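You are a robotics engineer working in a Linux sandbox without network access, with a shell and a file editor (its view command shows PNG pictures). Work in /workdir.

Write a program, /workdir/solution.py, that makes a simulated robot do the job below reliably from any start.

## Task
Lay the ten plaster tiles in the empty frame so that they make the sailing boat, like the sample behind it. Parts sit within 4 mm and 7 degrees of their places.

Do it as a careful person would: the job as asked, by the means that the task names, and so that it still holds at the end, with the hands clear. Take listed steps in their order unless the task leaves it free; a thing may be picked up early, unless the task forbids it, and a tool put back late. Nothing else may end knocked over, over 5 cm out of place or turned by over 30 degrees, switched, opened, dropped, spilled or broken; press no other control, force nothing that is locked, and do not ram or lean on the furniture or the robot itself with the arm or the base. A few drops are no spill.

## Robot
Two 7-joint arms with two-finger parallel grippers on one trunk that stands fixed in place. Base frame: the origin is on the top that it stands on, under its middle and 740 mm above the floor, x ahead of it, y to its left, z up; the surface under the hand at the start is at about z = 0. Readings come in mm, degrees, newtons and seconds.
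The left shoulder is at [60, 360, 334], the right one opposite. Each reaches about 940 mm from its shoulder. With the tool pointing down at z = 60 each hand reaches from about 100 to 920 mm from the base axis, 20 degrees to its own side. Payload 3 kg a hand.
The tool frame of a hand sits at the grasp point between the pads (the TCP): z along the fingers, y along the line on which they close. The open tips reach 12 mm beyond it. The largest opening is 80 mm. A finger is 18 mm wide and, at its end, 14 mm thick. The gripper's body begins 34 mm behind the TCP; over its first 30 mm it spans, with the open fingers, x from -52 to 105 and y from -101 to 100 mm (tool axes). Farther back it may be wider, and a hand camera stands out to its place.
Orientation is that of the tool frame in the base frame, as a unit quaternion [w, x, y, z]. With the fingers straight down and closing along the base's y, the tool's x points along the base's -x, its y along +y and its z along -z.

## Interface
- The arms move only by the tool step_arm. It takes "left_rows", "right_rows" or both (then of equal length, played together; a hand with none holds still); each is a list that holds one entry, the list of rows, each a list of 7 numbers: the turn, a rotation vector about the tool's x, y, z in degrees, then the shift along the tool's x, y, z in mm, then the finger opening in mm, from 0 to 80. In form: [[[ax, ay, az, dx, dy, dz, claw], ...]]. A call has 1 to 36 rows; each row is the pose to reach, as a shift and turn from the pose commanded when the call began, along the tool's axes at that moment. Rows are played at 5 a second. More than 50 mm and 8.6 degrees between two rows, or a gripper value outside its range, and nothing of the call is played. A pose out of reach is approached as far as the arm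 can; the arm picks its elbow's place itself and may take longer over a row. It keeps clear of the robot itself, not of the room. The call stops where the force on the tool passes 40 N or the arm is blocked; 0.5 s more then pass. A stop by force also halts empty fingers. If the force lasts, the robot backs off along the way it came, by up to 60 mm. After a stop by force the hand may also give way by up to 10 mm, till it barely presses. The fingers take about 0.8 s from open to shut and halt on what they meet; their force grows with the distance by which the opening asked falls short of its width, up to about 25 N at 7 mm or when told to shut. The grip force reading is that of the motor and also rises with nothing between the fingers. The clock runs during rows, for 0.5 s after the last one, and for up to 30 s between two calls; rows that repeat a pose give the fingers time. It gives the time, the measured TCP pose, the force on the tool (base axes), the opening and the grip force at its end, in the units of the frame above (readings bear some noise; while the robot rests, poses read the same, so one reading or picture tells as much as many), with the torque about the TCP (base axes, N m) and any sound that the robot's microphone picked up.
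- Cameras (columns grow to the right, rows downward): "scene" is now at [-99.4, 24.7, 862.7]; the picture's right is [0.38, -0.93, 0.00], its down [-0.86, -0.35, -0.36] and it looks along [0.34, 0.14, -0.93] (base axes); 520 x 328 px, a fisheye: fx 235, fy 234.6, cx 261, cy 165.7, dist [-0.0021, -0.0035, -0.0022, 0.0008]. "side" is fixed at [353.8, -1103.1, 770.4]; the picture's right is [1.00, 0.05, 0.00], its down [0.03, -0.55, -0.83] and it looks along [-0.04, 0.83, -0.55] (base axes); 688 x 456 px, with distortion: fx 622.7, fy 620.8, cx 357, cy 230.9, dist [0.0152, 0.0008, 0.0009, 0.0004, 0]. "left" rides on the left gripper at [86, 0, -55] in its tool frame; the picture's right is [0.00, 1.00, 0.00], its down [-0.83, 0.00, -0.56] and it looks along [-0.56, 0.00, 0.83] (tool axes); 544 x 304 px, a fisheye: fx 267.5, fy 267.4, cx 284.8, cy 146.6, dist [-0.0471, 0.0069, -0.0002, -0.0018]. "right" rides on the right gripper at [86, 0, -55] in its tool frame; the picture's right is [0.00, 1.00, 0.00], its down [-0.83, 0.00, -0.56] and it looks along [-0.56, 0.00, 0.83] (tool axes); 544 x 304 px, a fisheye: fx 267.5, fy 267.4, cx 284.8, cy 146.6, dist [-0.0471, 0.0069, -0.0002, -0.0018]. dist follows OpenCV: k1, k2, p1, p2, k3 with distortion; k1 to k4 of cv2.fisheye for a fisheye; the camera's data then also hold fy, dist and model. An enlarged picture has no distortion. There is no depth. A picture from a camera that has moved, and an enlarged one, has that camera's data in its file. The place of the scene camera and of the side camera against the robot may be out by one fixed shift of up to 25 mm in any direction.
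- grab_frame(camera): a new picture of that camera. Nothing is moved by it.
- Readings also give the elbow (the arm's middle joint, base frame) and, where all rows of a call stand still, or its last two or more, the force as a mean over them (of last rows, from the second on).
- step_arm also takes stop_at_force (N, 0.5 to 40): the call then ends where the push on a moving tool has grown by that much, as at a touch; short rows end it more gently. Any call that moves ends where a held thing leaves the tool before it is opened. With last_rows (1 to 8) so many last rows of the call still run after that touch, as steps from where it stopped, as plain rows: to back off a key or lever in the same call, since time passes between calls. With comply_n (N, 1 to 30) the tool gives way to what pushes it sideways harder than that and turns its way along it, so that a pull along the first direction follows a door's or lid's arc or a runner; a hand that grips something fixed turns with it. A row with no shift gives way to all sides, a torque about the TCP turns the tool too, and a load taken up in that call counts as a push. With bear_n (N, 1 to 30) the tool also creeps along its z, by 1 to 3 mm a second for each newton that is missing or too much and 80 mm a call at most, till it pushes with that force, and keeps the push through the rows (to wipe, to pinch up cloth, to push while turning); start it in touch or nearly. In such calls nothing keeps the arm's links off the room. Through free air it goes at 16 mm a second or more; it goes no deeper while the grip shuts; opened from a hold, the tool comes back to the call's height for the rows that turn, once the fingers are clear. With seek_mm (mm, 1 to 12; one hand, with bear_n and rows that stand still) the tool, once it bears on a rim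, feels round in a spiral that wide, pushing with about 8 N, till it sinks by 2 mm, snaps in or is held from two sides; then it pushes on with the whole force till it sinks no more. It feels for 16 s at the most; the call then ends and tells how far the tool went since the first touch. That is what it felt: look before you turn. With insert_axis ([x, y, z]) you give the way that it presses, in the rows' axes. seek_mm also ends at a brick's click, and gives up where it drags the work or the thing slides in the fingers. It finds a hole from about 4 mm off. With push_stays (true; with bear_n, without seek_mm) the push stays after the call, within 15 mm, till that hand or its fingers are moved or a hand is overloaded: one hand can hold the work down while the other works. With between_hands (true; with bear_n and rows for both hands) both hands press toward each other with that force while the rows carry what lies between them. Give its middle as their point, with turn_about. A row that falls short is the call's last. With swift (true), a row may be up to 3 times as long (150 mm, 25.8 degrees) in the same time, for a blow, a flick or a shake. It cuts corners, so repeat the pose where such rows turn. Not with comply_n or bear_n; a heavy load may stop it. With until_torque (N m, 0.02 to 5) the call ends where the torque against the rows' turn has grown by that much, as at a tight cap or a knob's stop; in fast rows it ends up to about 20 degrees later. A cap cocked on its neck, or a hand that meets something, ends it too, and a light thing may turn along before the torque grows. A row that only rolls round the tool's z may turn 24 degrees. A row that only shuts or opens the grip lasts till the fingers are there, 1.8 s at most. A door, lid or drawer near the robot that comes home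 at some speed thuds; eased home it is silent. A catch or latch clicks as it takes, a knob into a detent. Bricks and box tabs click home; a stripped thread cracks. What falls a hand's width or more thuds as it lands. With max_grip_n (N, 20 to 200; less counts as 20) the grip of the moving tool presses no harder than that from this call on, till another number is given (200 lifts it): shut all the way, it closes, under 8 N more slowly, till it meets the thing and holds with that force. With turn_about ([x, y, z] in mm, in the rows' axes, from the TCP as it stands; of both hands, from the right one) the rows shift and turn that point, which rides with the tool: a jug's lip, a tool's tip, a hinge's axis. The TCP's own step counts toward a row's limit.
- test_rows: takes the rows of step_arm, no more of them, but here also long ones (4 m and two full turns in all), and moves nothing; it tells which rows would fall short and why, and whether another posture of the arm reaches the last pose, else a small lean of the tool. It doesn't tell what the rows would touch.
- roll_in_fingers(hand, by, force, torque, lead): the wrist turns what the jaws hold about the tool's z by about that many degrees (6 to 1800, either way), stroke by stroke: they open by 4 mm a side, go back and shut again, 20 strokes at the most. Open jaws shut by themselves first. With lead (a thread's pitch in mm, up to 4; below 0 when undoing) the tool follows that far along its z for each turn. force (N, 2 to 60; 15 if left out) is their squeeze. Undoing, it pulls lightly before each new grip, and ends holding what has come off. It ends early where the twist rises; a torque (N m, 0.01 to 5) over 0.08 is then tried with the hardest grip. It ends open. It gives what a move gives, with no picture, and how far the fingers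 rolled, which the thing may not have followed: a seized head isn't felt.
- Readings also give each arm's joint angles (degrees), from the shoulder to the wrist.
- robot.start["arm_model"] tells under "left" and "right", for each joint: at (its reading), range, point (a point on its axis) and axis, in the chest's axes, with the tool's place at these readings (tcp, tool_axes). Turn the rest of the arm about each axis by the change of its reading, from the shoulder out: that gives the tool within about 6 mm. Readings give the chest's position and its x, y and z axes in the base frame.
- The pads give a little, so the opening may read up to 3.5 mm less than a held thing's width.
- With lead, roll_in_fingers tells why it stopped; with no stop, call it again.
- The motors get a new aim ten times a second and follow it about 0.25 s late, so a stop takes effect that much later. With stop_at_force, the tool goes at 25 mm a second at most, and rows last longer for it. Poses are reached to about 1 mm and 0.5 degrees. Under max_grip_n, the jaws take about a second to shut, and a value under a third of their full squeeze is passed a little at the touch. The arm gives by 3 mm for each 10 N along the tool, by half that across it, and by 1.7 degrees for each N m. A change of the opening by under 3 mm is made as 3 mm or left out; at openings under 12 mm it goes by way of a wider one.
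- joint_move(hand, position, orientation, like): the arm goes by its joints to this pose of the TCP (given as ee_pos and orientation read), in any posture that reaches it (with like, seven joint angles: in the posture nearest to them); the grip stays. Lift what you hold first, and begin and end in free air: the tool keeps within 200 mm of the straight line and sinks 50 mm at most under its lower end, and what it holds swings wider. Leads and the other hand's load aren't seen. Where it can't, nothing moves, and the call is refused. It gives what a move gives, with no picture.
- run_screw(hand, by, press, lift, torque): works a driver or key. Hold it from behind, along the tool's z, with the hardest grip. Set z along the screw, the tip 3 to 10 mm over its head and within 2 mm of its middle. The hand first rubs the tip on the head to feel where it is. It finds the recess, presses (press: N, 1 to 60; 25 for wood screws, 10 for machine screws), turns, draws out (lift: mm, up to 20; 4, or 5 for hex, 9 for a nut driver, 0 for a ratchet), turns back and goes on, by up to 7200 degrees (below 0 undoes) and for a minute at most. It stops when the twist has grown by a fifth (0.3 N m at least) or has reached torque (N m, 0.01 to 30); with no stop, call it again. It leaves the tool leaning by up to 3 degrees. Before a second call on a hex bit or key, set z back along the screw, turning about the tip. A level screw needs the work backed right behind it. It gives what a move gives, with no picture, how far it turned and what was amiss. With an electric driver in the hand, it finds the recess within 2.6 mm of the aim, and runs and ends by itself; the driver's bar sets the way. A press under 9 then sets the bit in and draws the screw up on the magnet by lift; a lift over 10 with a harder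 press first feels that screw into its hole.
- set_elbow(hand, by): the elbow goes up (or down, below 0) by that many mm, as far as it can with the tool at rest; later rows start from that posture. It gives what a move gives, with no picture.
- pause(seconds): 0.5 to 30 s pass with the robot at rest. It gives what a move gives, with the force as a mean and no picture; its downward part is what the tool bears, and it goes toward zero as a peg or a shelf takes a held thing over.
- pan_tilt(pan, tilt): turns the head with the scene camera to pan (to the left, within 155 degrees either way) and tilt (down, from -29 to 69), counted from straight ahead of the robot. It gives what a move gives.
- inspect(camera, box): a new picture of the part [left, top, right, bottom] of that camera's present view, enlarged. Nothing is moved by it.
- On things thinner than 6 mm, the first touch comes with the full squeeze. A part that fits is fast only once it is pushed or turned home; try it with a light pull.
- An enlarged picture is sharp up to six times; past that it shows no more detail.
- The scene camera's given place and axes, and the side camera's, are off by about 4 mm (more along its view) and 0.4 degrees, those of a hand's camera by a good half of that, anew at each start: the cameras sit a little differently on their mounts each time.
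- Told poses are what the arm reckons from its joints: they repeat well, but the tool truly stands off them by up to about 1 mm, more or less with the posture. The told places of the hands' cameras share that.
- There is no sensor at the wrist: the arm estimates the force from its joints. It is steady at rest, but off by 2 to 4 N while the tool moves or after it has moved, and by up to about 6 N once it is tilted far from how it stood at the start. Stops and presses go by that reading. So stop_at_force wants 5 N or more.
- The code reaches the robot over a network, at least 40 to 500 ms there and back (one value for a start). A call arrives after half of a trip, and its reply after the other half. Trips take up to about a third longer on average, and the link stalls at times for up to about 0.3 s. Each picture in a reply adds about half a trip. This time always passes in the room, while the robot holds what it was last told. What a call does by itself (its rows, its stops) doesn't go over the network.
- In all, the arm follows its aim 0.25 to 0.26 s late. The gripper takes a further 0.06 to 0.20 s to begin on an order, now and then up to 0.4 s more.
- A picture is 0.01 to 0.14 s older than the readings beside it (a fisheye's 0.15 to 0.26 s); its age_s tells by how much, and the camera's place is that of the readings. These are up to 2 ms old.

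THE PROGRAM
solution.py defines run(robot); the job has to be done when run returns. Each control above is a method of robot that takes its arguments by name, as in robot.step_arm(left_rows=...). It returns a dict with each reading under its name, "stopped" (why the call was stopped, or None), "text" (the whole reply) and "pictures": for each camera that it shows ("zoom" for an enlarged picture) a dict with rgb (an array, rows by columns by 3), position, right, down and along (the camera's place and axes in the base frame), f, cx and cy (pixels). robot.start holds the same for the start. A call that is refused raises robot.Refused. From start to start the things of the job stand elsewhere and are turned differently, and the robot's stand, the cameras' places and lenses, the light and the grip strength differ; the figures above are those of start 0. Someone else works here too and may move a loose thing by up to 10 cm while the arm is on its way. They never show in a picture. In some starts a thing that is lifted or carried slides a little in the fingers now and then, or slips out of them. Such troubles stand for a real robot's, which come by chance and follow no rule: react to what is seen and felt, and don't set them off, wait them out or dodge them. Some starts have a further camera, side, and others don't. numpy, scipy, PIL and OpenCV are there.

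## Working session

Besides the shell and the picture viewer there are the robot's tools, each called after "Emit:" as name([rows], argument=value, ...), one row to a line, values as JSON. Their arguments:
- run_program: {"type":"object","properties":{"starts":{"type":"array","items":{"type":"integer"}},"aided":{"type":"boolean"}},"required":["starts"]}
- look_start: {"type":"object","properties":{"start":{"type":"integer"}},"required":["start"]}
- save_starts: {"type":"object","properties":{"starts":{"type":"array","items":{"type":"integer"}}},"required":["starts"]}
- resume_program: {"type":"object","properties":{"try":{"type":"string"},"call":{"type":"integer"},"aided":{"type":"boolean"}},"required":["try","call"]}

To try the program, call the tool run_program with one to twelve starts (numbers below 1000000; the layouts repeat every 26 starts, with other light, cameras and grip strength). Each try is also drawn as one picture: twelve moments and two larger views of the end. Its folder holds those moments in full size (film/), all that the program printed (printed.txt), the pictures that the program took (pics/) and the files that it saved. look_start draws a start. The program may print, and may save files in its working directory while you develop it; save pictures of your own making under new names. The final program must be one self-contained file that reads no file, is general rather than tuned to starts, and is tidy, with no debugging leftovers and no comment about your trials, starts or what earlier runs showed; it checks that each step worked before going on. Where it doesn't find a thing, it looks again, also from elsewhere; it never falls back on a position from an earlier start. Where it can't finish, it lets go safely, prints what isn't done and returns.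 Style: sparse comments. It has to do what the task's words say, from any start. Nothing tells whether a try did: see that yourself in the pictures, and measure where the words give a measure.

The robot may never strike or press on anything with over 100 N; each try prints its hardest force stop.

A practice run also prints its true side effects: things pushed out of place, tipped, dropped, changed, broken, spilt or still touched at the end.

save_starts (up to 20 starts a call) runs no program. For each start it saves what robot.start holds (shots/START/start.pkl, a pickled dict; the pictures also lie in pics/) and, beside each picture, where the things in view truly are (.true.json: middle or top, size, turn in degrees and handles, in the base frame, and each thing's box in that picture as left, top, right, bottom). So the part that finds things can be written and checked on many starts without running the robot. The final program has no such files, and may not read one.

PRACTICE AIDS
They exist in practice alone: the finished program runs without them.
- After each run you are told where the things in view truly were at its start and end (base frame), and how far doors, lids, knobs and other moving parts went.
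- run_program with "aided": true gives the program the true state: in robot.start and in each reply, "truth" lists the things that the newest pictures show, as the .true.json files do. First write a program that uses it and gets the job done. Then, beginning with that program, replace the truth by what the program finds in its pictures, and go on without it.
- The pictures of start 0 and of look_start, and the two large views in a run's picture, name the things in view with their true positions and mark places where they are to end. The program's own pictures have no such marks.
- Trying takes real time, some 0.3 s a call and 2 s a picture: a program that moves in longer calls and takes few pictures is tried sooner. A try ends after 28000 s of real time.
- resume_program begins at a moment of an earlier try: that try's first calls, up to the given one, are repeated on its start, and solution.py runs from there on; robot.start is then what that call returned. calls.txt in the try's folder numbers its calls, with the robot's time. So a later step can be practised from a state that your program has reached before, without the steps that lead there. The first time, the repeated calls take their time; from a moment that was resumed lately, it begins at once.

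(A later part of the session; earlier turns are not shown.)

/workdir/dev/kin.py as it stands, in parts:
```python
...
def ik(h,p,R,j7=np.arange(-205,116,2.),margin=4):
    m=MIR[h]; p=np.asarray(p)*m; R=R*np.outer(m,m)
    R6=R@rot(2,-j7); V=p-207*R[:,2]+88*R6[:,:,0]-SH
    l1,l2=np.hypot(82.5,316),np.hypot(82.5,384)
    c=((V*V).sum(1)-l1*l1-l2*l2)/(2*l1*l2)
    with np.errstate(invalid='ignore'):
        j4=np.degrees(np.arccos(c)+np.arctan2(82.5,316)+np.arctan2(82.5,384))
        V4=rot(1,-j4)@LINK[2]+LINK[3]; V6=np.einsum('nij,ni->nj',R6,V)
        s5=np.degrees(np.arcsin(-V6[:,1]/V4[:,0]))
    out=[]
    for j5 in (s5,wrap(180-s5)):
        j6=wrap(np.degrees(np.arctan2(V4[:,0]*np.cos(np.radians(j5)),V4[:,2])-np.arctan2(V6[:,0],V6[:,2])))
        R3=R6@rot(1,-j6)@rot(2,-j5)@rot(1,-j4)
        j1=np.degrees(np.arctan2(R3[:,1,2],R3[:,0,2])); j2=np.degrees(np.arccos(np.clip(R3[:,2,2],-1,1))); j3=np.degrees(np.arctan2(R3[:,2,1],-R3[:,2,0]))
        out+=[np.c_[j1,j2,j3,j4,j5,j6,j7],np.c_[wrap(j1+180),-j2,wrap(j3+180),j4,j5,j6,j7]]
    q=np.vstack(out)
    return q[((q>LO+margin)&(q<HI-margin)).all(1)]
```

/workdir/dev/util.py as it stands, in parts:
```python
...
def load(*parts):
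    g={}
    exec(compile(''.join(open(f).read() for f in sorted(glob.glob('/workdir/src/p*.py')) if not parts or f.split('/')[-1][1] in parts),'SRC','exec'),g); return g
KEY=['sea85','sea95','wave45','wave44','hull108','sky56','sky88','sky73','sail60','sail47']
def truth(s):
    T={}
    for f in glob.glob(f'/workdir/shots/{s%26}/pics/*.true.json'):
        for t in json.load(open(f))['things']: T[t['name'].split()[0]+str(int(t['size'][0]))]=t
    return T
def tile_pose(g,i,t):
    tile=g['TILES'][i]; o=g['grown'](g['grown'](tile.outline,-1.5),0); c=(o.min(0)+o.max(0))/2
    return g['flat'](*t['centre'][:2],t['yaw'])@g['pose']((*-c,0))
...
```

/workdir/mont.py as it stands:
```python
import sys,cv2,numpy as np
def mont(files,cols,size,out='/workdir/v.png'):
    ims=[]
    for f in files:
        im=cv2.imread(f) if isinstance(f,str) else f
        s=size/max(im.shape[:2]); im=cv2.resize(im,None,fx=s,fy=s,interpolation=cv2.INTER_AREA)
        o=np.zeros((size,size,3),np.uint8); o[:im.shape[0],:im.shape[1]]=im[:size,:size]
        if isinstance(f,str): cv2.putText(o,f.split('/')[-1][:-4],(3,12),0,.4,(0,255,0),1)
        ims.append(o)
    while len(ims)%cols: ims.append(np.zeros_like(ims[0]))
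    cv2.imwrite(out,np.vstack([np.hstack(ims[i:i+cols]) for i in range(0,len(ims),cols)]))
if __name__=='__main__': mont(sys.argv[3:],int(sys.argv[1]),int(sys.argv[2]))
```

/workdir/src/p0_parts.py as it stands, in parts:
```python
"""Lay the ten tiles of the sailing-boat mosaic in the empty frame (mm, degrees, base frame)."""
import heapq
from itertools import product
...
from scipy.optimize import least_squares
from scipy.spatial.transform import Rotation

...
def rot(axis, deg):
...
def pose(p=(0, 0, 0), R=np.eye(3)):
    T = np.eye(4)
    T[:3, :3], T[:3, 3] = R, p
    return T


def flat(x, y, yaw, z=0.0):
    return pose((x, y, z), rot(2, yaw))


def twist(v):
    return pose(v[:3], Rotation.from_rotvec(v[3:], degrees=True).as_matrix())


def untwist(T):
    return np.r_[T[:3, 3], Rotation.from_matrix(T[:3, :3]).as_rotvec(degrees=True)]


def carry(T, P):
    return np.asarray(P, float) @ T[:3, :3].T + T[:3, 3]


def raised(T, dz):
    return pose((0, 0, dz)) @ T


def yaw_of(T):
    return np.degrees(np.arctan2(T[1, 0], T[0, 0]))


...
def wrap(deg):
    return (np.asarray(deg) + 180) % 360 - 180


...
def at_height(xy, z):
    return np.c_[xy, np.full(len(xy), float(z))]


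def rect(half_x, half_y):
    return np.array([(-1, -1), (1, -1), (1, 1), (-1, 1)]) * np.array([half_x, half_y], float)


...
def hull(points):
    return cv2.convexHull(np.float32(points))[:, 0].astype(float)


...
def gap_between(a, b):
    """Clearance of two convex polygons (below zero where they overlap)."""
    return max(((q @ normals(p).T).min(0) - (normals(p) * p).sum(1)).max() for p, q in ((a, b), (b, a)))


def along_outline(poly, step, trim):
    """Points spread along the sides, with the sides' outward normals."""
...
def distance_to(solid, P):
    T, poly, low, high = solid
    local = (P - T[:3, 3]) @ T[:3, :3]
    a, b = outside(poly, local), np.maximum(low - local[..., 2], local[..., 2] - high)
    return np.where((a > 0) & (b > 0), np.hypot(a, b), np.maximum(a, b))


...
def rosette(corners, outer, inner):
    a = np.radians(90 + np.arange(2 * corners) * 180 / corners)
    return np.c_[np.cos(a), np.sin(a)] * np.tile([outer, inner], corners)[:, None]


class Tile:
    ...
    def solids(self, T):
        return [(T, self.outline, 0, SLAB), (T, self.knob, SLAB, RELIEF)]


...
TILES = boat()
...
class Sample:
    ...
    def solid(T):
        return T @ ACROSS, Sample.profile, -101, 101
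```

```bash
cd /workdir && cat > src/p2_plan.py <<'E'


# ---------------------------------------------------------------- the arms and their paths

HANDS = ('left', 'right')
OTHER = {'left': 'right', 'right': 'left'}
MIRROR = {'left': np.array([1, -1, 1.0]), 'right': np.ones(3)}
SHOULDER = np.array([60, -360, 334.0])
LINKS = np.array([(0, 0, 0), (0, 0, 0), (82.5, 0, 316), (-82.5, 0, 384), (0, 0, 0), (-88, 0, 0), (0, 0, 207)])
LOWEST, HIGHEST = np.array([-164, -99, -164, 6, -164, -33, -209]), np.array([164, 99, 164, 174, 164, 179, 119])
PARKED = np.array([0, -35, 0, 115, 0, 100, 0.0])
DOWN = pose(R=np.diag([-1.0, 1, -1]))
MARGIN = 12.0

# The arm as balls: link, place on it, radius. Link 7 is the tool.
BALLS = np.array([
    (0, 0, -80, 0, 56), (0, 0, -30, 0, 60), (0, 0, -20, -70, 58), (0, 0, 0, -120, 58), (0, 0, 0, -170, 60),
    (1, 0, 30, 0, 58), (1, 0, 80, 0, 56), (1, 0, 20, 70, 56), (1, 0, 0, 120, 56), (1, 0, 0, 170, 56),
    (2, 0, 0, 216, 58), (2, 30, 20, 270, 55), (2, 82, 60, 316, 53), (2, 82, 20, 316, 54),
    (3, 0, -20, 0, 54), (3, 0, -60, 0, 53), (3, -50, -20, 35, 54), (3, -82, 0, 95, 56),
    (4, 0, 0, -230, 55), (4, 0, 45, -180, 45), (4, 0, 75, -130, 35), (4, 0, 88, -75, 35), (4, 0, 82, 0, 48),
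    (4, 0, 30, 0, 48), (5, 0, -5, 0, 48), (5, -44, 0, 0, 48), (5, -88, 0, -35, 46), (5, -88, 0, 15, 46),
    (7, 0, 0, -137, 46), (7, 0, -58, -122, 30), (7, 0, 55, -110, 26), (7, 86, 0, -55, 22), (7, 52, 0, -75, 14),
    (7, -38, 0, -60, 24), (7, 0, -42, -8, 22), (7, 0, 0, -8, 22), (7, 0, 42, -8, 22),
    *[(7, 0, y, z, r) for y in (-80, -48, -16, 16, 48, 80) for z, r in ((-88, 31), (-56, 25))]], float)
BALL_LINK, BALL_SIZE = BALLS[:, 0].astype(int), BALLS[:, 4]
FIXTURES = [(pose(), rect(68, 50) + (8, 0), 0, 120), (pose(R=rot(1, -11.3)), rosette(4, 27, 27), 0, 900),
            *[(flat(20, y, 0), rect(115, 95), 0, 60) for y in (-360, 360)],
            *[(flat(50, y, 0), rosette(4, 86, 86), 0, 160) for y in (-360, 360)]]


def tool(x, y, z, yaw):
    return flat(x, y, yaw, z) @ DOWN


def key_of(T):
    return np.r_[T[:3, 3], yaw_of(T @ DOWN)]


def chain(q):
    R, p, links = np.eye(3), np.broadcast_to(SHOULDER, q.shape[:-1] + (3,)), []
    for i in range(7):
        R = R @ rot(1 if i % 2 else 2, q[..., i])
        links.append((p, R))
        p = p + R @ LINKS[i]
    return links + [(p, R)]


def forward(hand, q):
    p, R = chain(q)[-1]
    return p * MIRROR[hand], R * np.outer(MIRROR[hand], MIRROR[hand])


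def balls(hand, q):
    out = np.empty(q.shape[:-1] + (len(BALLS), 3))
    for i, (p, R) in enumerate(chain(q)):
        out[..., BALL_LINK == i, :] = p[..., None, :] + BALLS[BALL_LINK == i, 1:4] @ np.swapaxes(R, -1, -2)
    return out * MIRROR[hand]


def postures(hand, T):
    """Joint angles that reach a pose, for a grid of angles of the last joint."""
    j7 = np.arange(-204, 115, 3.0)
    p, R = T[:3, 3] * MIRROR[hand], T[:3, :3] * np.outer(MIRROR[hand], MIRROR[hand])
    R6 = R @ rot(2, -j7)
    V = p - R @ LINKS[6] - R6 @ LINKS[5] - SHOULDER
    upper, fore = np.linalg.norm(LINKS[2:4], axis=1)
    bend = np.arctan2(np.abs(LINKS[2:4, 0]), LINKS[2:4, 2]).sum()
    with np.errstate(invalid='ignore'):
        j4 = np.degrees(np.arccos(((V * V).sum(1) - upper ** 2 - fore ** 2) / (2 * upper * fore)) + bend)
        V4, V6 = rot(1, -j4) @ LINKS[2] + LINKS[3], np.einsum('nij,ni->nj', R6, V)
        side = np.degrees(np.arcsin(-V6[:, 1] / V4[:, 0]))
    found = []
    for j5 in (side, wrap(180 - side)):
        j6 = wrap(np.degrees(np.arctan2(V4[:, 0] * np.cos(np.radians(j5)), V4[:, 2]) - np.arctan2(V6[:, 0], V6[:, 2])))
        R3 = R6 @ rot(1, -j6) @ rot(2, -j5) @ rot(1, -j4)
        j1, j3 = np.degrees([np.arctan2(R3[:, 1, 2], R3[:, 0, 2]), np.arctan2(R3[:, 2, 1], -R3[:, 2, 0])])
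        j2 = np.degrees(np.arccos(np.clip(R3[:, 2, 2], -1, 1)))
        found += [np.c_[j1, j2, j3, j4, j5, j6, j7], np.c_[wrap(j1 + 180), -j2, wrap(j3 + 180), j4, j5, j6, j7]]
    q = np.vstack(found)
    return q[((q > LOWEST + 4) & (q < HIGHEST - 4)).all(1)]


class Room:
    """What the arms have to keep clear of. They stay over the part of the table that the work takes up."""

    def __init__(self):
        self.limit = np.array([720.0, 510.0])
        self.solids = list(FIXTURES)

    def distance(self, P):
        return np.min([distance_to(solid, P) for solid in self.solids] + [(self.limit - P[..., :2]).min(-1)], 0)


class Planner:
    """Paths for one arm while the other stands still; load holds the corners of what it carries, in tool axes."""

    def __init__(self, room, hand, other=PARKED, load=()):
        self.room, self.hand, self.load = room, hand, np.reshape(load, (-1, 3))
        self.other = balls(OTHER[hand], other)

    def clearance(self, q):
        B, (p, R) = balls(self.hand, q), forward(self.hand, q)
        moving, root, tip = BALL_LINK >= 2, BALL_LINK <= 2, BALL_LINK >= 5
        P, size = B[:, moving], BALL_SIZE[moving]
        others = (cdist(P.reshape(-1, 3), self.other) - BALL_SIZE).min(1).reshape(P.shape[:2]) - 10
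        own = np.linalg.norm(B[:, root, None] - B[:, None, tip], axis=-1) - BALL_SIZE[root, None] - BALL_SIZE[tip]
        return np.min([(np.minimum(self.room.distance(P), others) - size).min(1), own.min((1, 2)),
                       (B[..., 2] - BALL_SIZE - 45)[:, BALL_LINK < 7].min(1),
                       self.room.distance(p[:, None] + self.load @ np.swapaxes(R, 1, 2)).min(1, initial=999)], 0)

    def options(self, T, margin=MARGIN):
        """Free postures at a pose, and how awkward each is."""
        q = postures(self.hand, T)
        if not len(q):
            return q, np.zeros(0)
        clear, slack = self.clearance(q), np.minimum(q - LOWEST, HIGHEST - q)
        strain = (np.maximum(0, 1 - slack / 20) ** 2).sum(1) * 2 + np.maximum(0, 1 - clear / 60) ** 2 * 3
        strain += (q[:, 4] / 90) ** 2 + (q[:, 2] / 90) ** 2 + np.maximum(0, 1 - q[:, 3] / 60) * 5
        return q[clear > margin], strain[clear > margin]

    def ease(self, T):
        return self.options(T)[1].min(initial=np.inf)

    def courses(self, a, b):
        """Tool paths between two keys (x, y, z, yaw), the likeliest first."""
        turn = wrap(b[3] - a[3])
        hubs = product((230, 310, 390), (-380, -200, -70, 70, 200, 380), {max(a[2], b[2]), (a[2] + b[2]) / 2})
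        vias = [(a[:3] + b[:3]) / 2, *hubs, (*a[:2], b[2]), (*b[:2], a[2])]
        if not len(self.load):
            vias += [(*b[:2], 260), (*a[:2], 260)]
        body = BALLS[BALL_LINK == 7]
        for turn in (turn, turn - np.copysign(360, turn)):
            found = []
            for via, (first, last) in product(vias, ((0.5, 0.5), (0, 1), (0, 0), (1, 1))):
                ends = np.array([a, (*via, a[3] + first * turn), (*via, a[3] + last * turn), (*b[:3], a[3] + turn)])
                keys = [a]
                for u, v in zip(ends, ends[1:]):
                    count = max(np.linalg.norm((v - u)[:3]) / 25, abs(v[3] - u[3]) / 10)
                    keys += list(np.linspace(u, v, int(np.ceil(count)) + 1)[1:])
                keys = np.array(keys)
                radius = np.linalg.norm(keys[:, :2] - (SHOULDER * MIRROR[self.hand])[:2], axis=1)
                found.append((len(keys) + np.maximum(0, 320 - radius).sum() / 15, keys))
            tried = 0
            for _, keys in sorted(found, key=lambda m: m[0]):
                P = keys[:, None, :3] + np.vstack([body[:, 1:4], self.load]) @ DOWN[:3, :3] @ rot(2, -keys[:, 3])
                clear = (self.room.distance(P) - np.r_[body[:, 4], np.zeros(len(self.load))]).min(1)
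                if clear.min() > min(2 * MARGIN, clear[0] - 1, clear[-1] - 1):
                    yield keys
                    tried += 1
                    if tried == 2:
                        break

    def follow(self, keys, start, goal, margin):
        """The cheapest run of postures along a tool path: cost, joint angles."""
        layers = []
        for key in keys:
            layers.append(self.options(tool(*key), margin))
            if not len(layers[-1][0]):
                return np.inf, None
        layers = [layers[0] if start is None else (start[None], np.zeros(1))] + layers
        layers.append(layers[-1] if goal is None else (goal[None], np.zeros(1)))
        q, strain = (np.concatenate(part) for part in zip(*layers))
        bounds = np.cumsum([0] + [len(layer[0]) for layer in layers])
        edges = [(np.full(bounds[1], len(q)), np.arange(bounds[1]), 1 + 100 * strain[:bounds[1]])]
        for lo, mid, hi in zip(bounds, bounds[1:], bounds[2:]):
            apart = cdist(q[lo:mid], q[lo:hi])
            i, j = np.nonzero(apart < 40)
            edges.append((i + lo, j + lo, 1 + apart[i, j] + apart[i, j] ** 2 / 60 + 4 * strain[j + lo]))
        i, j, weight = (np.concatenate(part) for part in zip(*edges))
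        cost, before = dijkstra(csr_matrix((weight, (i, j)), shape=(len(q) + 1,) * 2), indices=len(q), return_predecessors=True)
        cost = cost[bounds[-2]:-1] + 100 * strain[bounds[-2]:]
        path = [bounds[-2] + cost.argmin()]
        while 0 <= before[path[-1]] < len(q):
            path.append(before[path[-1]])
        return cost.min(), q[path[::-1]]

    def direct(self, a, b, margin):
        """Whether the joints may run straight from one posture to another."""
        q = np.linspace(a, b, int(np.abs(b - a).max() / 3) + 3)
        p, R = forward(self.hand, q)
        stray = np.linalg.norm(p - np.linspace(p[0], p[-1], len(p)), axis=1).max()
        rise = p[:, 2] - np.linspace(p[0, 2], p[-1, 2], len(p))
        tilt = np.degrees(np.arccos(np.minimum(1, -R[:, 2, 2])))
        tilt = tilt.max() - max(tilt[0], tilt[-1])
        if len(self.load):
            level = tilt < 4 and (rise.min() > -3) and rise.max() < 12
        else:
            level = tilt < 15 and p[:, 2].min() > min(p[0, 2], p[-1, 2]) - 10
        return level and stray < 100 and np.abs(b - a).max() < 130 and self.clearance(q).min() > margin

    def route(self, A, B, start=None, goal=None):
        """Cost and joint waypoints from one tool pose to another; either end's posture may be left free."""
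        margin = MARGIN if start is None else min(MARGIN, self.clearance(start[None])[0] - 2)
        best = np.inf, None
        for keys in self.courses(key_of(A), key_of(B)):
            best = min(best, self.follow(keys, start, goal, margin), key=lambda m: m[0])
            if best[0] < 45 * len(keys) + 150:
                break
        cost, q = best
        if cost == np.inf:
            return cost, None
        clear, stops = self.clearance(q), [0]
        while stops[-1] < len(q) - 1:
            i = stops[-1]
            stops.append(next(j for j in range(len(q) - 1, i, -1) if j == i + 1 or
                              self.direct(q[i], q[j], min(35, clear[i:j + 1].min() - 3))))
        return cost, q[stops]


# ---------------------------------------------------------------- grips

GRIP_HEIGHT = 26.6
PAD, FINGER = 9.0, 14.0


class Grip:
    """A way to hold a tile by its relief: the tool's pose on the tile, the width held and how unsteady it is."""

    def __init__(self, tile, yaw, shift=0.0):
        self.yaw = yaw
        rim = along_outline(tile.relief, 0.3, 0)[0]

        def jaws(turn):
            x, y = (rim @ rot(2, yaw + turn)[:2, :2]).T
            y = y[np.abs(x - shift) < PAD - 1]
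            return y.min(), y.max()

        low, high = jaws(0)
        self.width = high - low
        self.T = flat(0, 0, yaw) @ tool(shift, (low + high) / 2, GRIP_HEIGHT, 0)
        self.seat = min(np.ptp(jaws(turn)) for turn in (-7, 7)) - self.width
        self.flaw = max(0, 0.3 - self.seat) * 2 + abs(shift) / 8 + self.width / 40

    def fingers(self, T, spare):
        reach = self.width / 2 + spare + FINGER
        return hull(carry(T @ self.T, at_height(rect(PAD, reach), 0))[:, :2])


def grips_of(tile):
    grips = [Grip(tile, yaw, shift) for yaw in range(0, 180, 3) for shift in (0, -3, 3)]
    kept = []
    for grip in sorted(grips, key=lambda grip: grip.flaw):
        if grip.seat > -0.15 and all(abs(wrap(2 * (grip.yaw - other.yaw))) > 40 for other in kept):
            kept.append(grip)
    return kept
E
sed -i 's/^import heapq$//; s/^from scipy.spatial.transform import Rotation/from scipy.sparse import csr_matrix\nfrom scipy.sparse.csgraph import dijkstra\nfrom scipy.spatial.distance import cdist\nfrom scipy.spatial.transform import Rotation/' src/p0_parts.py && sed -i '2{/^$/d}' src/p0_parts.py && head -12 src/p0_parts.py
cat > t7.py <<'E'
import sys; sys.path.insert(0,'dev')
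from util import *
g=load('0','1','2'); globals().update(g)
for t in TILES:
    print(t.name)
    for gr in grips_of(t):
        f=gr.fingers(t.home,3)
        cl=sorted((round(gap_between(f,carry(o.home,at_height(o.knob,0))[:,:2]),1),o.name[:10]) for o in TILES if o is not t)[0]
        print('   ',gr.yaw,np.round(gr.T[:2,3],1),round(gr.width,1),round(gr.seat,2),round(gr.flaw,2),cl)
E
python t7.py | sed 's/np.float[0-9]*//g'
```

```text
"""Lay the ten tiles of the sailing-boat mosaic in the empty frame (mm, degrees, base frame)."""
from itertools import product

import cv2
import numpy as np
from scipy.ndimage import gaussian_filter1d
from scipy.optimize import least_squares
from scipy.sparse import csr_matrix
from scipy.sparse.csgraph import dijkstra
from scipy.spatial.distance import cdist
from scipy.spatial.transform import Rotation

orange-fish sea tile
    90 [ 0.2 -0. ] 31.2 0.53 0.78 ((7.5), 'shell wave')
    0 [0. 0.] 14.8 0.04 0.9 ((2.7), 'shell wave')
    156 [ 3.2 -0.2] 14.8 0.15 1.05 ((6.7), 'hull tile')
    24 [3.2 0.2] 14.8 0.15 1.05 ((1.8), 'shell wave')
white-fish sea tile
    90 [ 0.2 -0. ] 35.0 0.59 0.88 ((10.7), 'star wave ')
    159 [0.4 1. ] 16.8 0.06 0.9 ((1.0), 'star wave ')
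    21 [ 0.4 -1. ] 16.8 0.06 0.9 ((4.6), 'hull tile')
    0 [0. 0.] 16.6 0.04 0.94 ((8.3), 'star wave ')
shell wave tile
    48 [-0.9  0.8] 15.5 0.73 0.39 ((-4.2), 'orange-fis')
    132 [0.9 0.8] 15.5 0.73 0.39 ((5.0), 'small-clou')
    0 [0.  0.1] 17.1 0.49 0.43 ((-3.7), 'orange-fis')
    84 [-0.1  0. ] 17.9 -0.01 1.07 ((5.9), 'orange-fis')
star wave tile
    0 [0. 1.] 18.5 0.59 0.46 ((0.0), 'white-fish')
    36 [ 0.6 -0.8] 18.5 0.59 0.46 ((13.1), 'white-fish')
    72 [-0.9  0.3] 18.5 0.59 0.46 ((11.7), 'flower sai')
    108 [0.9 0.3] 18.5 0.59 0.46 ((3.4), 'white-fish')
    144 [-0.6 -0.8] 18.5 0.59 0.46 ((-1.5), 'white-fish')
hull tile
    0 [0. 0.] 15.0 2.03 0.38 ((-0.4), 'heart sail')
small-cloud sky tile
    0 [0. 0.] 16.2 0.75 0.41 ((-0.2), 'large-clou')
large-cloud sky tile
    0 [0. 0.] 20.6 0.68 0.52 ((2.4), 'small-clou')
sun sky tile
    12 [0. 0.] 27.3 0.36 0.68 ((14.6), 'star wave ')
    33 [0. 0.] 27.3 0.36 0.68 ((11.6), 'star wave ')
    57 [0. 0.] 27.3 0.36 0.68 ((19.0), 'flower sai')
    78 [0. 0.] 27.3 0.36 0.68 ((10.9), 'flower sai')
    123 [0. 0.] 27.3 0.36 0.68 ((-1.5), 'flower sai')
    147 [0. 0.] 27.3 0.36 0.68 ((-1.7), 'flower sai')
    102 [-0. -0.] 27.3 0.36 0.68 ((0.3), 'flower sai')
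    168 [0. 0.] 27.3 0.36 0.68 ((7.4), 'flower sai')
heart sail tile
    48 [-2.2  1.9] 20.5 0.7 0.51 ((1.4), 'hull tile')
    132 [2.2 1.9] 20.5 0.7 0.51 ((6.3), 'hull tile')
    0 [ 0.  -0.1] 21.8 0.32 0.55 ((-3.6), 'hull tile')
    81 [-0.9  0.1] 22.9 -0.0 1.18 ((-0.8), 'flower sai')
    102 [1.1 0.2] 23.0 -0.14 1.46 ((-3.2), 'flower sai')
flower sail tile
    90 [-0.  0.] 17.5 1.1 0.44 ((-0.9), 'heart sail')
    150 [0. 0.] 17.5 1.1 0.44 ((-1.5), 'sun sky ti')
    30 [ 0. -0.] 17.5 1.1 0.44 ((8.9), 'heart sail')
```

```bash
cd /workdir && python - <<'E'
s=open('src/p2_plan.py').read()
a=s.index("        self.seat = min("); b=s.index("    def fingers(")
s=s[:a]+'''        one, two = (np.ptp(jaws(turn)) - self.width for turn in (-7, 7))
        self.holds = min(one, two) > -0.05 or abs(one - two) < 0.1
        self.flaw = min(1.2, max(0, 0.3 - min(one, two)) * 2) + abs(shift) / 8 + self.width / 30

'''+s[b:]
a=s.index("def grips_of(")
s=s[:a]+'''def grips_of(tile):
    kept = []
    for grip in sorted((Grip(tile, yaw) for yaw in range(0, 180, 3)), key=lambda grip: grip.flaw):
        if grip.holds and all(abs(wrap(2 * (grip.yaw - other.yaw))) > 50 for other in kept):
            kept.append(grip)
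    return kept
'''
s=s.replace("def __init__(self, tile, yaw, shift=0.0):","def __init__(self, tile, yaw):").replace("np.abs(x - shift)","np.abs(x)").replace("tool(shift, ","tool(0, ").replace(" + abs(shift) / 8","")
open('src/p2_plan.py','w').write(s)
E
sed -i 's/round(gr.seat,2),//' t7.py; python t7.py | sed 's/np.float[0-9]*//g' | tr -s ' ' | tr '\n' '|'
cat > t8.py <<'E'
import sys; sys.path.insert(0,'dev')
from util import *
g=load('0','1','2'); globals().update(g)
GR=[grips_of(t) for t in TILES]
for s in map(int,sys.argv[1:]):
    T=truth(s); room=Room(); S=T.get('sample202',{'centre':[600,80],'yaw':-90})
    room.solids.append(Sample.solid(flat(*S['centre'][:2],S['yaw'])))
    P=[tile_pose(g,i,T[k]) for i,k in enumerate(KEY)]
    room.limit=np.array([S['centre'][0]+150,max(510,max(p[1,3] for p in P)+150)])
    fy=T['plaque202']['yaw']; fy=fy if abs(wrap(fy-S['yaw']))<=90 else fy+180
    F=flat(*T['plaque202']['centre'][:2],fy); out=[]; t0=time.time()
    for i,tile in enumerate(TILES):
        c=[]
        for h,gr,flip in product(HANDS,GR[i],(0,180)):
            G=gr.T@flat(0,0,flip); pl=Planner(room,h,load=carry(np.linalg.inv(G),at_height(tile.outline,0)))
            A,B=P[i]@G,F@tile.home@G
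            e=pl.ease(A)
            if e==np.inf: continue
            e+=pl.ease(raised(A,45))+pl.ease(B)+pl.ease(raised(B,32))
            if e<np.inf: c.append((e/2+gr.flaw*2,h,pl,raised(A,45),raised(B,32)))
        c.sort(key=lambda m:m[0]); res=[]
        for e,h,pl,A,B in c[:8]:
            cost,q=pl.route(A,B)
            if q is not None: res.append((cost/100+e,h,q,pl,A))
            if len(res)==2: break
        if not res: out.append(f'{i}:NONE{len(c)}'); continue
        cost,h,q,pl,A=min(res,key=lambda m:m[0]); p,R=forward(h,PARKED)
        c2,q2=Planner(room,h).route(pose(p,R),A,PARKED,q[0])
        out.append(f'{i}{h[0]} c{cost:.0f} n{len(q)-1}/{-1 if q2 is None else len(q2)-1} j5:{q[0,4]:.0f},{q[-1,4]:.0f}')
    print(s,round(time.time()-t0),' | '.join(out),flush=True)
E
echo; (OMP_NUM_THREADS=1 python t8.py 0 1 9 > o1.txt &  OMP_NUM_THREADS=1 python t8.py 19 22 7 > o2.txt; wait); cat o1.txt o2.txt
```

```text
orange-fish sea tile| 0 [0. 0.] 14.8 1.02 ((2.7), 'shell wave')| 90 [ 0.2 -0. ] 31.2 1.04 ((7.5), 'shell wave')|white-fish sea tile| 159 [0.4 1. ] 16.8 1.04 ((1.0), 'star wave ')| 21 [ 0.4 -1. ] 16.8 1.04 ((4.6), 'hull tile')| 90 [ 0.2 -0. ] 35.0 1.17 ((10.7), 'star wave ')|shell wave tile| 48 [-0.9 0.8] 15.5 0.52 ((-4.2), 'orange-fis')| 132 [0.9 0.8] 15.5 0.52 ((5.0), 'small-clou')| 0 [0. 0.1] 17.1 0.57 ((-3.7), 'orange-fis')| 84 [-0.1 0. ] 17.9 1.22 ((5.9), 'orange-fis')|star wave tile| 0 [0. 1.] 18.5 0.62 ((0.0), 'white-fish')| 36 [ 0.6 -0.8] 18.5 0.62 ((13.1), 'white-fish')| 72 [-0.9 0.3] 18.5 0.62 ((11.7), 'flower sai')| 108 [0.9 0.3] 18.5 0.62 ((3.4), 'white-fish')| 144 [-0.6 -0.8] 18.5 0.62 ((-1.5), 'white-fish')|hull tile| 0 [0. 0.] 15.0 0.5 ((-0.4), 'heart sail')| 90 [0. 0.] 41.0 2.57 ((11.3), 'white-fish')|small-cloud sky tile| 0 [0. 0.]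 16.2 0.54 ((-0.2), 'large-clou')| 90 [0. 0.] 30.9 2.18 ((6.2), 'heart sail')|large-cloud sky tile| 0 [0. 0.] 20.6 0.69 ((2.4), 'small-clou')|sun sky tile| 12 [0. 0.] 27.3 0.91 ((14.6), 'star wave ')| 57 [0. 0.] 27.3 0.91 ((19.0), 'flower sai')| 123 [0. 0.] 27.3 0.91 ((-1.5), 'flower sai')| 165 [0. 0.] 27.6 1.58 ((5.9), 'flower sai')| 90 [0. 0.] 27.8 1.94 ((4.7), 'flower sai')|heart sail tile| 48 [-2.2 1.9] 20.5 0.68 ((1.4), 'hull tile')| 132 [2.2 1.9] 20.5 0.68 ((6.3), 'hull tile')| 0 [ 0. -0.1] 21.8 0.73 ((-3.6), 'hull tile')| 81 [-0.9 0.1] 22.9 1.37 ((-0.8), 'flower sai')|flower sail tile| 90 [-0. 0.] 17.5 0.58 ((-0.9), 'heart sail')| 150 [0. 0.] 17.5 0.58 ((-1.5), 'sun sky ti')| 30 [ 0. -0.] 17.5 0.58 ((8.9), 'heart sail')| 60 [0. 0.] 20.2 1.57 ((-2.9), 'heart sail')| 120 [0. 0.] 20.2 1.57 ((-1.9), 'sun sky ti')| 0 [0. 0.] 20.2 1.57 ((-2.6), 'hull tile')|
0 5 0r c4 n2/2 j5:-3,-7 | 1l c5 n1/3 j5:3,-4 | 2l c4 n1/3 j5:3,-5 | 3:NONE1 | 4l c8 n2/2 j5:-24,-1 | 5l c7 n3/3 j5:-52,-10 | 6l c3 n3/2 j5:-1,-3 | 7r c4 n1/2 j5:-0,5 | 8l c3 n1/2 j5:0,2 | 9r c3 n2/2 j5:6,-1
1 7 0l c12 n2/3 j5:68,63 | 1r c4 n2/2 j5:16,-16 | 2r c2 n1/2 j5:8,-8 | 3:NONE4 | 4l c3 n1/2 j5:-10,6 | 5l c9 n2/2 j5:-18,-61 | 6:NONE2 | 7r c6 n1/2 j5:-6,-2 | 8r c4 n2/2 j5:-7,10 | 9r c2 n1/2 j5:4,-4
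9 6 0:NONE4 | 1:NONE0 | 2r c5 n2/2 j5:-2,-26 | 3l c7 n1/2 j5:-30,-20 | 4:NONE0 | 5:NONE2 | 6l c8 n1/2 j5:-32,-63 | 7l c20 n1/-1 j5:-153,-144 | 8r c3 n1/2 j5:-1,-6 | 9l c7 n2/1 j5:-15,-24
19 7 0l c12 n3/3 j5:-83,-35 | 1r c4 n1/2 j5:-8,-6 | 2r c3 n1/2 j5:6,2 | 3l c15 n1/-1 j5:130,132 | 4r c6 n1/2 j5:5,-2 | 5l c4 n1/2 j5:-10,9 | 6l c6 n2/2 j5:-7,9 | 7l c22 n2/-1 j5:-152,-132 | 8r c2 n1/2 j5:7,-4 | 9l c9 n3/2 j5:-23,-74
22 6 0l c11 n1/-1 j5:29,56 | 1r c6 n2/3 j5:-31,-13 | 2r c4 n2/2 j5:6,-6 | 3l c16 n1/-1 j5:125,131 | 4r c8 n1/2 j5:0,-1 | 5l c5 n2/2 j5:-8,8 | 6l c3 n2/1 j5:13,-5 | 7l c18 n2/-1 j5:-144,-133 | 8r c3 n1/2 j5:5,-4 | 9r c3 n1/2 j5:-2,2
7 7 0:NONE8 | 1l c4 n3/4 j5:29,-5 | 2l c6 n1/3 j5:-1,4 | 3r c5 n1/2 j5:-13,-2 | 4:NONE0 | 5r c16 n1/-1 j5:-135,-139 | 6l c3 n2/2 j5:14,-9 | 7r c6 n1/2 j5:-6,6 | 8l c3 n1/2 j5:-3,-3 | 9r c5 n2/2 j5:9,-3
```

```bash
cd /workdir && cat > t9.py <<'E'
import sys; sys.path.insert(0,'dev')
from util import *
g=load('0','1','2'); globals().update(g)
GR=[grips_of(t) for t in TILES]
for s in range(26):
    T=truth(s); room=Room(); S=T.get('sample202',{'centre':[600,80],'yaw':-90})
    room.solids.append(Sample.solid(flat(*S['centre'][:2],S['yaw'])))
    P=[tile_pose(g,i,T[k]) for i,k in enumerate(KEY)]
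    room.limit=np.array([S['centre'][0]+150,max(510,max(p[1,3] for p in P)+150)])
    for i,tile in enumerate(TILES):
        c=[]
        for h,gr,flip in product(HANDS,GR[i],(0,180)):
            G=gr.T@flat(0,0,flip); pl=Planner(room,h); A=P[i]@G
            q,st=pl.options(A,-100); 
            if len(q):
                cl=pl.clearance(q); k=(st+100*(cl<12)).argmin(); c.append((st[k]+pl.ease(raised(A,45))+100*(cl[k]<12),h,cl[k],q[k],gr.yaw,cl.max()))
        c.sort(key=lambda m:(m[0],-m[5]))
        if c[0][0]>4: print(s,i,P[i][:2,3].round(),round(c[0][0],1),c[0][1],round(c[0][2]),c[0][3].round(),c[0][4],round(c[0][5]))
E
OMP_NUM_THREADS=1 python t9.py
```

```text
0 3 [ 91. 199.] 11.1 left 15 [106.  14.  -7. 168. 143.   3.  39.] 108 15
1 3 [226. 399.] 9.0 left 36 [ 14.  14.  -7. 168. 140.   3.  57.] 36 36
2 4 [ 147. -230.] inf left 2 [ 80.  37.   2. 115.  -2.  28. -81.] 90 2
3 3 [127. 247.] inf right -13 [ 83.  39.   0. 112.  -1.  29. -48.] 72 -13
3 4 [ 113. -212.] inf left -5 [  83.   35.    1.  120.   -2.   25. -156.] 0 -5
4 0 [181. 306.] inf right 0 [ 78.  48.   2.  95.  -2.  38. -69.] 90 0
4 5 [ 179. -272.] inf left -9 [ 80.  43.  -0. 104.   0.  33. -39.] 90 -9
5 3 [157. 274.] inf right -7 [ 81.  43.   1. 104.  -1.  33. -42.] 36 -7
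5 4 [ 151. -247.] inf left -4 [ 83.  39.  -2. 111.   2.  30. -84.] 90 -4
5 5 [ 218. -384.] 11.4 right 21 [ -37.   14.    8.  169. -144.    3.  -33.] 90 21
7 4 [ 201. -291.] inf left 6 [  79.   46.   -1.   98.    1.   36. -123.] 90 6
7 5 [ 294. -412.] 4.7 right 59 [ -22.   16.  -10.  164. -108.   -3. -144.] 90 59
8 3 [260. 462.] 5.2 left 54 [-10.  15.   4. 164. 116.  -1.  93.] 0 54
8 5 [ 149. -259.] inf left -13 [ 82.  41.   0. 108.  -0.  31. -99.] 0 -13
9 1 [424.  63.] 104.6 left -2 [ 39.  25.  -0. 141.   0.  14.  39.] 90 -2
9 4 [143.  30.] inf left 5 [ 65.  16.   3. 162. -29.   2. -87.] 90 5
9 7 [226. 392.] 9.1 left 37 [ -38.   14.    7.  168. -140.    3.  -87.] 12 37
10 4 [ 167. -258.] inf left 3 [ 82.  41.  -1. 108.   2.  31. -93.] 90 3
10 5 [ 238. -398.] 7.9 right 33 [ 12.  15.  -4. 167. 136.   2.  90.] 0 33
11 0 [321. 415.] 5.3 left 59 [ -2.  15.   9. 165.  82.  -2.  12.] 0 59
11 3 [250. 411.] 6.6 left 42 [  8.  15.  -3. 166. 129.   1.  96.] 36 42
13 0 [325. 440.] 4.1 left 59 [-35.  15.   0. 165. -78.   0.  39.] 90 59
13 3 [254. 445.] 5.5 left 58 [ -7.  15.   3. 164. 124.  -1.  33.] 72 58
14 9 [478. 205.] 103.2 right 6 [54. 51. -1. 87.  1. 41. 99.] 120 6
15 3 [159. 266.] inf right 2 [ 80.  42.   1. 106.  -2.  32. -93.] 36 2
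15 4 [ 137. -224.] 113.3 right 4 [ 90.  14.  -9. 169. 144.   4.  60.] 0 4
16 3 [112. 175.] 7.6 left 32 [ 97.  15.  -3. 166. 132.   1.  66.] 72 32
16 5 [ 277. -415.] 5.1 right 59 [ -31.   15.   -4.  164. -116.   -1.  -99.] 90 59
17 5 [ 150. -250.] inf left -7 [ 81.  40.   0. 110.  -1.  30. -93.] 90 -7
18 3 [313. 416.] 5.3 left 59 [ -5.  15.  11. 165.  90.  -3.  42.] 36 59
18 4 [124. -76.] inf right -10 [  99.   15.   -5.  164.   70.    1. -138.] 90 -10
19 0 [307. 478.] 4.2 left 59 [-11.  15.   3. 165.  79.  -1. -87.] 90 59
19 7 [220. 417.] 9.2 left 32 [  6.  14.  -6. 168. 141.   2.  63.] 165 32
20 0 [256. 467.] 5.7 left 42 [-13.  15.   5. 164. 117.  -1.  69.] 90 42
20 4 [106. -47.] inf right -22 [101.  16.  -6. 163.  54.   2.  39.] 90 -22
20 5 [ 126. -236.] inf right -8 [  87.   14.   -7.  170.  153.    4. -174.] 90 -8
21 3 [164. 274.] inf right -3 [ 79.  43.   2. 104.  -2.  33. -75.] 108 -3
21 5 [ 282. -394.] 4.1 left 26 [ 58.  76.  33.  48. -37.  64.  24.] 0 37
22 3 [223. 555.] 4.7 left 59 [-49.  16.  17. 164.  94.  -5. -24.] 0 59
22 7 [265. 415.] 5.5 left 59 [ -33.   15.   -2.  164. -123.   -1.  -63.] 123 59
23 2 [ 288. -397.] 4.4 left 26 [ 60.  77.  30.  45. -33.  64. -30.] 132 37
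24 5 [ 186. -279.] 104.5 left 7 [ 79.  44.   0. 102.  -0.  34. -69.] 90 7
```

```bash
cd /workdir && python - <<'E'
s=open('src/p2_plan.py').read()
s=s.replace("{max(a[2], b[2]), (a[2] + b[2]) / 2})","{a[2], b[2]})")
s=s.replace("found.append((len(keys) + np.maximum(0, 320 - radius).sum() / 15, keys))","cramped = np.maximum(0, 320 - radius) * np.where(keys[:, 2] > 120, 4, 1)\n                found.append((len(keys) + cramped.sum() / 15, keys))")
s=s.replace("if tried == 2:","if tried == 3:")
open('src/p2_plan.py','w').write(s)
E
(OMP_NUM_THREADS=1 python t8.py 1 9 > o1.txt &  OMP_NUM_THREADS=1 python t8.py 19 22  > o2.txt; wait); cat o1.txt o2.txt
cat > exp1.py <<'E'


def rows_to(A, Ts):
    return [[float(v) for v in (*untwist(np.linalg.inv(A) @ T)[3:], *untwist(np.linalg.inv(A) @ T)[:3], 60)] for T in Ts]
def jm(robot, h, q):
    p, R = forward(h, q); x, y, z, w = Rotation.from_matrix(R).as_quat()
    r = robot.joint_move(hand=h, position=[float(v) for v in p], orientation=[float(v) for v in (w, x, y, z)], like=[float(v) for v in q])
    print('jm', h, q.round(), (np.array(r[h + '_joint angles']) - q).round(), (r[h + '_ee_pos'] - p).round(1), r['stopped'], r['time'])
    return r
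def at(r, h):
    w, x, y, z = r[h + '_orientation']
    return pose(r[h + '_ee_pos'], Rotation.from_quat([x, y, z, w]).as_matrix())
def go(robot, r, h, B, goal=None):
    room = Room(); room.solids.append(Sample.solid(flat(548, 168, -62))); room.limit[1] = 560
    c, qs = Planner(room, h).route(at(r, h), B, np.array(r[h + '_joint angles']), goal)
    if qs is None:
        print('no route'); return r
    for q in qs[1:]:
        try: r = jm(robot, h, q)
        except robot.Refused as e:
            print('refused', q.round(), e); break
    return r
def step(robot, r, h, v):
    A = at(r, h); B = pose(v[:3]) @ A @ flat(0, 0, v[3]); q0 = np.array(r[h + '_joint angles'])
    rows = rows_to(A, [A @ twist(untwist(np.linalg.inv(A) @ B) * k) for k in (.33, .66, 1, 1)])
    r = robot.step_arm(**{h + '_rows': [rows]})
    print('step', v, (np.array(r[h + '_joint angles']) - q0).round(), untwist(np.linalg.inv(B) @ at(r, h)).round(2), r['stopped'], r[h + '_contact_force'])
    return r
def run(robot):
    np.set_printoptions(suppress=True, linewidth=200)
    r = robot.start
    for h in HANDS:
        A = at(r, h); r = robot.step_arm(**{h + '_rows': [rows_to(A, [raised(A, z) for z in (30, 60, 90)])]})
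        r = jm(robot, h, PARKED)
    f = open('probe.txt', 'w')
    for yaw in (-90, 0, 90, 180):
        r = go(robot, r, 'left', tool(280, -120, 80, yaw)); A = at(r, 'left')
        for c, azs in (((60, -360), (45, 70, 90)), ((0, 0), (-30, 0))):
            for az in azs:
                for dy in (0, -45):
                    Ts = [tool(c[0] + d * np.cos(np.radians(az)), c[1] + d * np.sin(np.radians(az)), 27, yaw + dy) for d in range(260, 80, -5)]
                    t = robot.test_rows(left_rows=[rows_to(A, Ts)])['text']
                    print(c, az, yaw + dy, repr(t), file=f)
    f.close()
    for B in (tool(226, 399, 80, 0), tool(226, 399, 80, 100), tool(260, 440, 80, -100), tool(120, 200, 80, 70), tool(330, 100, 80, 0)):
        r = go(robot, r, 'left', B)
        for v in ((0, 0, -30, 0), (5, -5, 0, 6), (-5, 5, 0, -6), (0, 0, 30, 0)): r = step(robot, r, 'left', v)
    r = go(robot, r, 'left', pose(*forward('left', PARKED)), PARKED)
E
cat src/p[012]*.py exp1.py > solution.py
```

```text
1 8 0l c12 n2/3 j5:68,63 | 1r c4 n2/2 j5:16,-16 | 2r c2 n1/2 j5:8,-8 | 3:NONE4 | 4l c3 n1/2 j5:-10,6 | 5l c9 n2/2 j5:-18,-61 | 6:NONE2 | 7r c6 n1/2 j5:-6,-2 | 8r c4 n2/2 j5:-7,10 | 9r c2 n1/2 j5:4,-4
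9 7 0:NONE4 | 1:NONE0 | 2r c5 n2/2 j5:-2,-26 | 3l c7 n1/2 j5:-30,-20 | 4:NONE0 | 5:NONE2 | 6l c8 n1/2 j5:-32,-63 | 7l c20 n1/-1 j5:-153,-144 | 8r c3 n1/2 j5:-1,-6 | 9l c7 n2/1 j5:-15,-24
19 7 0l c12 n3/3 j5:-83,-35 | 1r c4 n1/2 j5:-8,-6 | 2r c3 n1/2 j5:6,2 | 3l c15 n1/-1 j5:130,132 | 4r c6 n1/2 j5:5,-2 | 5l c4 n1/2 j5:-10,9 | 6l c6 n2/2 j5:-7,9 | 7l c22 n2/-1 j5:-152,-129 | 8r c2 n1/2 j5:7,-4 | 9l c9 n3/2 j5:-23,-74
22 7 0l c11 n1/-1 j5:29,56 | 1r c6 n2/3 j5:-31,-13 | 2r c4 n2/2 j5:6,-6 | 3l c16 n1/-1 j5:125,131 | 4r c8 n1/2 j5:0,-1 | 5l c5 n2/2 j5:-8,8 | 6l c3 n2/1 j5:13,-5 | 7l c18 n2/-1 j5:-144,-133 | 8r c3 n1/2 j5:5,-4 | 9r c3 n1/2 j5:-2,2
```

Emit:
run_program(starts=[1])

```text
start 1: the program ran to its end; ended at 70 s after 75 calls; force stops 0; side effects: none; picture: runs/010_start1/film.png
truly, at the start (base frame, mm): plaque frame middle [297.0, 67.0, 12.0], turned -100.0 degrees; sea tile middle [344.0, 409.0, 12.0], turned -84.0 degrees; sea tile middle [467.0, -140.0, 12.0], turned 92.0 degrees; wave tile middle [423.0, -232.0, 12.0], turned 142.0 degrees; wave tile middle [223.0, 402.0, 12.0], turned -27.0 degrees; hull tile middle [191.0, -132.0, 12.0], turned 116.0 degrees; sail tile middle [357.0, -108.0, 12.0], turned 47.0 degrees; sail tile middle [347.0, 290.0, 12.0], turned -145.0 degrees; sky tile middle [192.0, -247.0, 12.0], turned 54.0 degrees; sky tile middle [484.0, 365.0, 12.0], turned -102.0 degrees; sky tile middle [197.0, 234.0, 12.0], turned 178.0 degrees; sample plaque middle [548.0, 168.0, 93.0], turned -62.0 degrees; paint box middle [690.0, 500.0, 8.0], turned -86.0 degrees; art brush middle [703.0, -375.0, 125.0], turned 5.0 degrees; art brush middle [710.0, -386.0, 126.0], turned 8.0 degrees; art brush middle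 [705.0, -403.0, 126.0], turned -41.0 degrees
truly, at the end (base frame, mm): plaque frame middle [297.0, 67.0, 12.0], turned -100.0 degrees; sea tile middle [344.0, 409.0, 12.0], turned -84.0 degrees; sea tile middle [467.0, -140.0, 12.0], turned 92.0 degrees; wave tile middle [423.0, -232.0, 12.0], turned 142.0 degrees; wave tile middle [223.0, 402.0, 12.0], turned -27.0 degrees; hull tile middle [191.0, -132.0, 12.0], turned 116.0 degrees; sail tile middle [357.0, -108.0, 12.0], turned 47.0 degrees; sail tile middle [347.0, 290.0, 12.0], turned -145.0 degrees; sky tile middle [192.0, -247.0, 12.0], turned 54.0 degrees; sky tile middle [484.0, 365.0, 12.0], turned -102.0 degrees; sky tile middle [197.0, 234.0, 12.0], turned 178.0 degrees
ne [1.1, -0.1, -0.5]
step (5, -5, 0, 6) [-2.  1.  1. -2. -2.  1. -5.] [-0.24  0.53 -0.3   0.    0.   -0.38] None [0.9, 0.3, -1.8]
step (-5, 5, 0, -6) [ 2. -1. -2.  2.  3. -1.  4.] [ 0.1  -0.3   0.1  -0.11 -0.    0.16] None [2.2, -0.2, -2.2]
step (0, 0, 30, 0) [-1. -4.  1.  1.  1.  4. -1.] [-0.1  -0.5  -0.7   0.   -0.    0.11] None [-0.4, 0.4, 0.1]
no route
step (0, 0, -30, 0) [ 0.  4. -1. -1. -2. -3.  1.] [ 0.1 -0.4  0.4  0.  -0.   0. ] None [0.3, -0.1, 0.6]
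step (5, -5, 0, 6) [-2.  1.  1. -1. -1.  1. -5.] [ 0.14  0.39  0.1  -0.   -0.01 -0.16] None [1.4, 1.5, -0.7]
step (-5, 5, 0, -6) [ 1. -1. -1.  1.  1. -1.  5.] [-0.1   0.8   0.   -0.    0.01  0.27] None [1.5, 1.1, 1.1]
step (0, 0, 30, 0) [-1. -4.  2.  1.  1.  3. -1.] [-0.2 -0.6  0.2 -0.   0.  -0. ] None [0.9, 0.2, -1.1]
no route
step (0, 0, -30, 0) [ 2.  4. -2. -1.  0. -4.  0.] [-0.4 -0.3 -0.2 -0.   0.  -0. ] None [1.7, 0.1, -0.4]
step (5, -5, 0, 6) [-2.  1.  1. -2. -1.  1. -5.] [ 0.66  0.53 -0.1  -0.   -0.01 -0.38] None [0.3, 1.1, -0.7]
step (-5, 5, 0, -6) [ 1. -1. -1.  1.  1. -1.  5.] [ 0.3  -0.3   0.2  -0.11  0.01  0.16] None [1.2, -1.3, 0.7]
step (0, 0, 30, 0) [-1. -4.  1.  1.  1.  4. -1.] [-0.1 -0.5  0.1  0.   0.   0. ] None [2.0, -0.9, -3.1]
no route
step (0, 0, -30, 0) [ 0.  4. -1. -1. -2. -4.  1.] [-0.4   0.2   0.    0.11  0.    0.  ] None [0.8, 0.4, 0.8]
step (5, -5, 0, 6) [-2.  1.  1. -1. -1.  1. -5.] [ 0.2  -0.02 -0.1  -0.11  0.   -0.04] None [1.1, 1.1, -0.3]
step (-5, 5, 0, -6) [ 1. -1. -1.  1.  1. -1.  6.] [-0.3   0.4   0.1  -0.    0.01 -0.07] None [3.6, -0.5, -2.1]
step (0, 0, 30, 0) [-1. -4.  2.  1.  1.  4. -1.] [ 0.5 -0.1  0.1  0.   0.   0. ] None [1.9, -0.1, -0.7]
jm left [ 50.   8.  -2. 157.   1.  15.  18.] [ 2.  0. -1.  0.  0. -0.  0.] [-0.2  0.2  0.1] None 59.0
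jm left [ 40.   6.   4. 160.  -2.  14.  45.] [ 2.  0. -2.  0.  1. -0. -1.] [-0.3  0.3 -0.2] None 60.5
step (0, 0, -30, 0) [ 0.  7. -0. -1. -1. -6.  1.] [-0.2 -0.2  0.3  0.  -0.   0. ] None [-0.6, 0.5, 0.1]
step (5, -5, 0, 6) [-1.  1.  1. -1. -2.  1. -5.] [-0.12 -0.19 -0.1   0.01  0.01 -0.16] None [-0.4, 1.2, -0.5]
step (-5, 5, 0, -6) [ 1. -1. -1.  1.  1. -1.  5.] [ 0.4  -0.   -0.3  -0.01 -0.01  0.27] None [0.3, -1.0, -1.9]
step (0, 0, 30, 0) [-1. -7.  1.  1.  1.  5. -1.] [-0.4  0.5 -0.2 -0.  -0.   0. ] None [-0.4, -0.1, -1.8]
jm left [ -7. -42.  10. 131.   7.  90.   0.] [ 1.  0. -1.  0. -0. -0.  0.] [-0.3  0.5  0.3] None 69.0
jm left [  0. -35.   0. 115.   0. 100.   0.] [-0. -0.  0.  0. -0. -0. -0.] [-0.7  0.5  0.1] None 70.2
```

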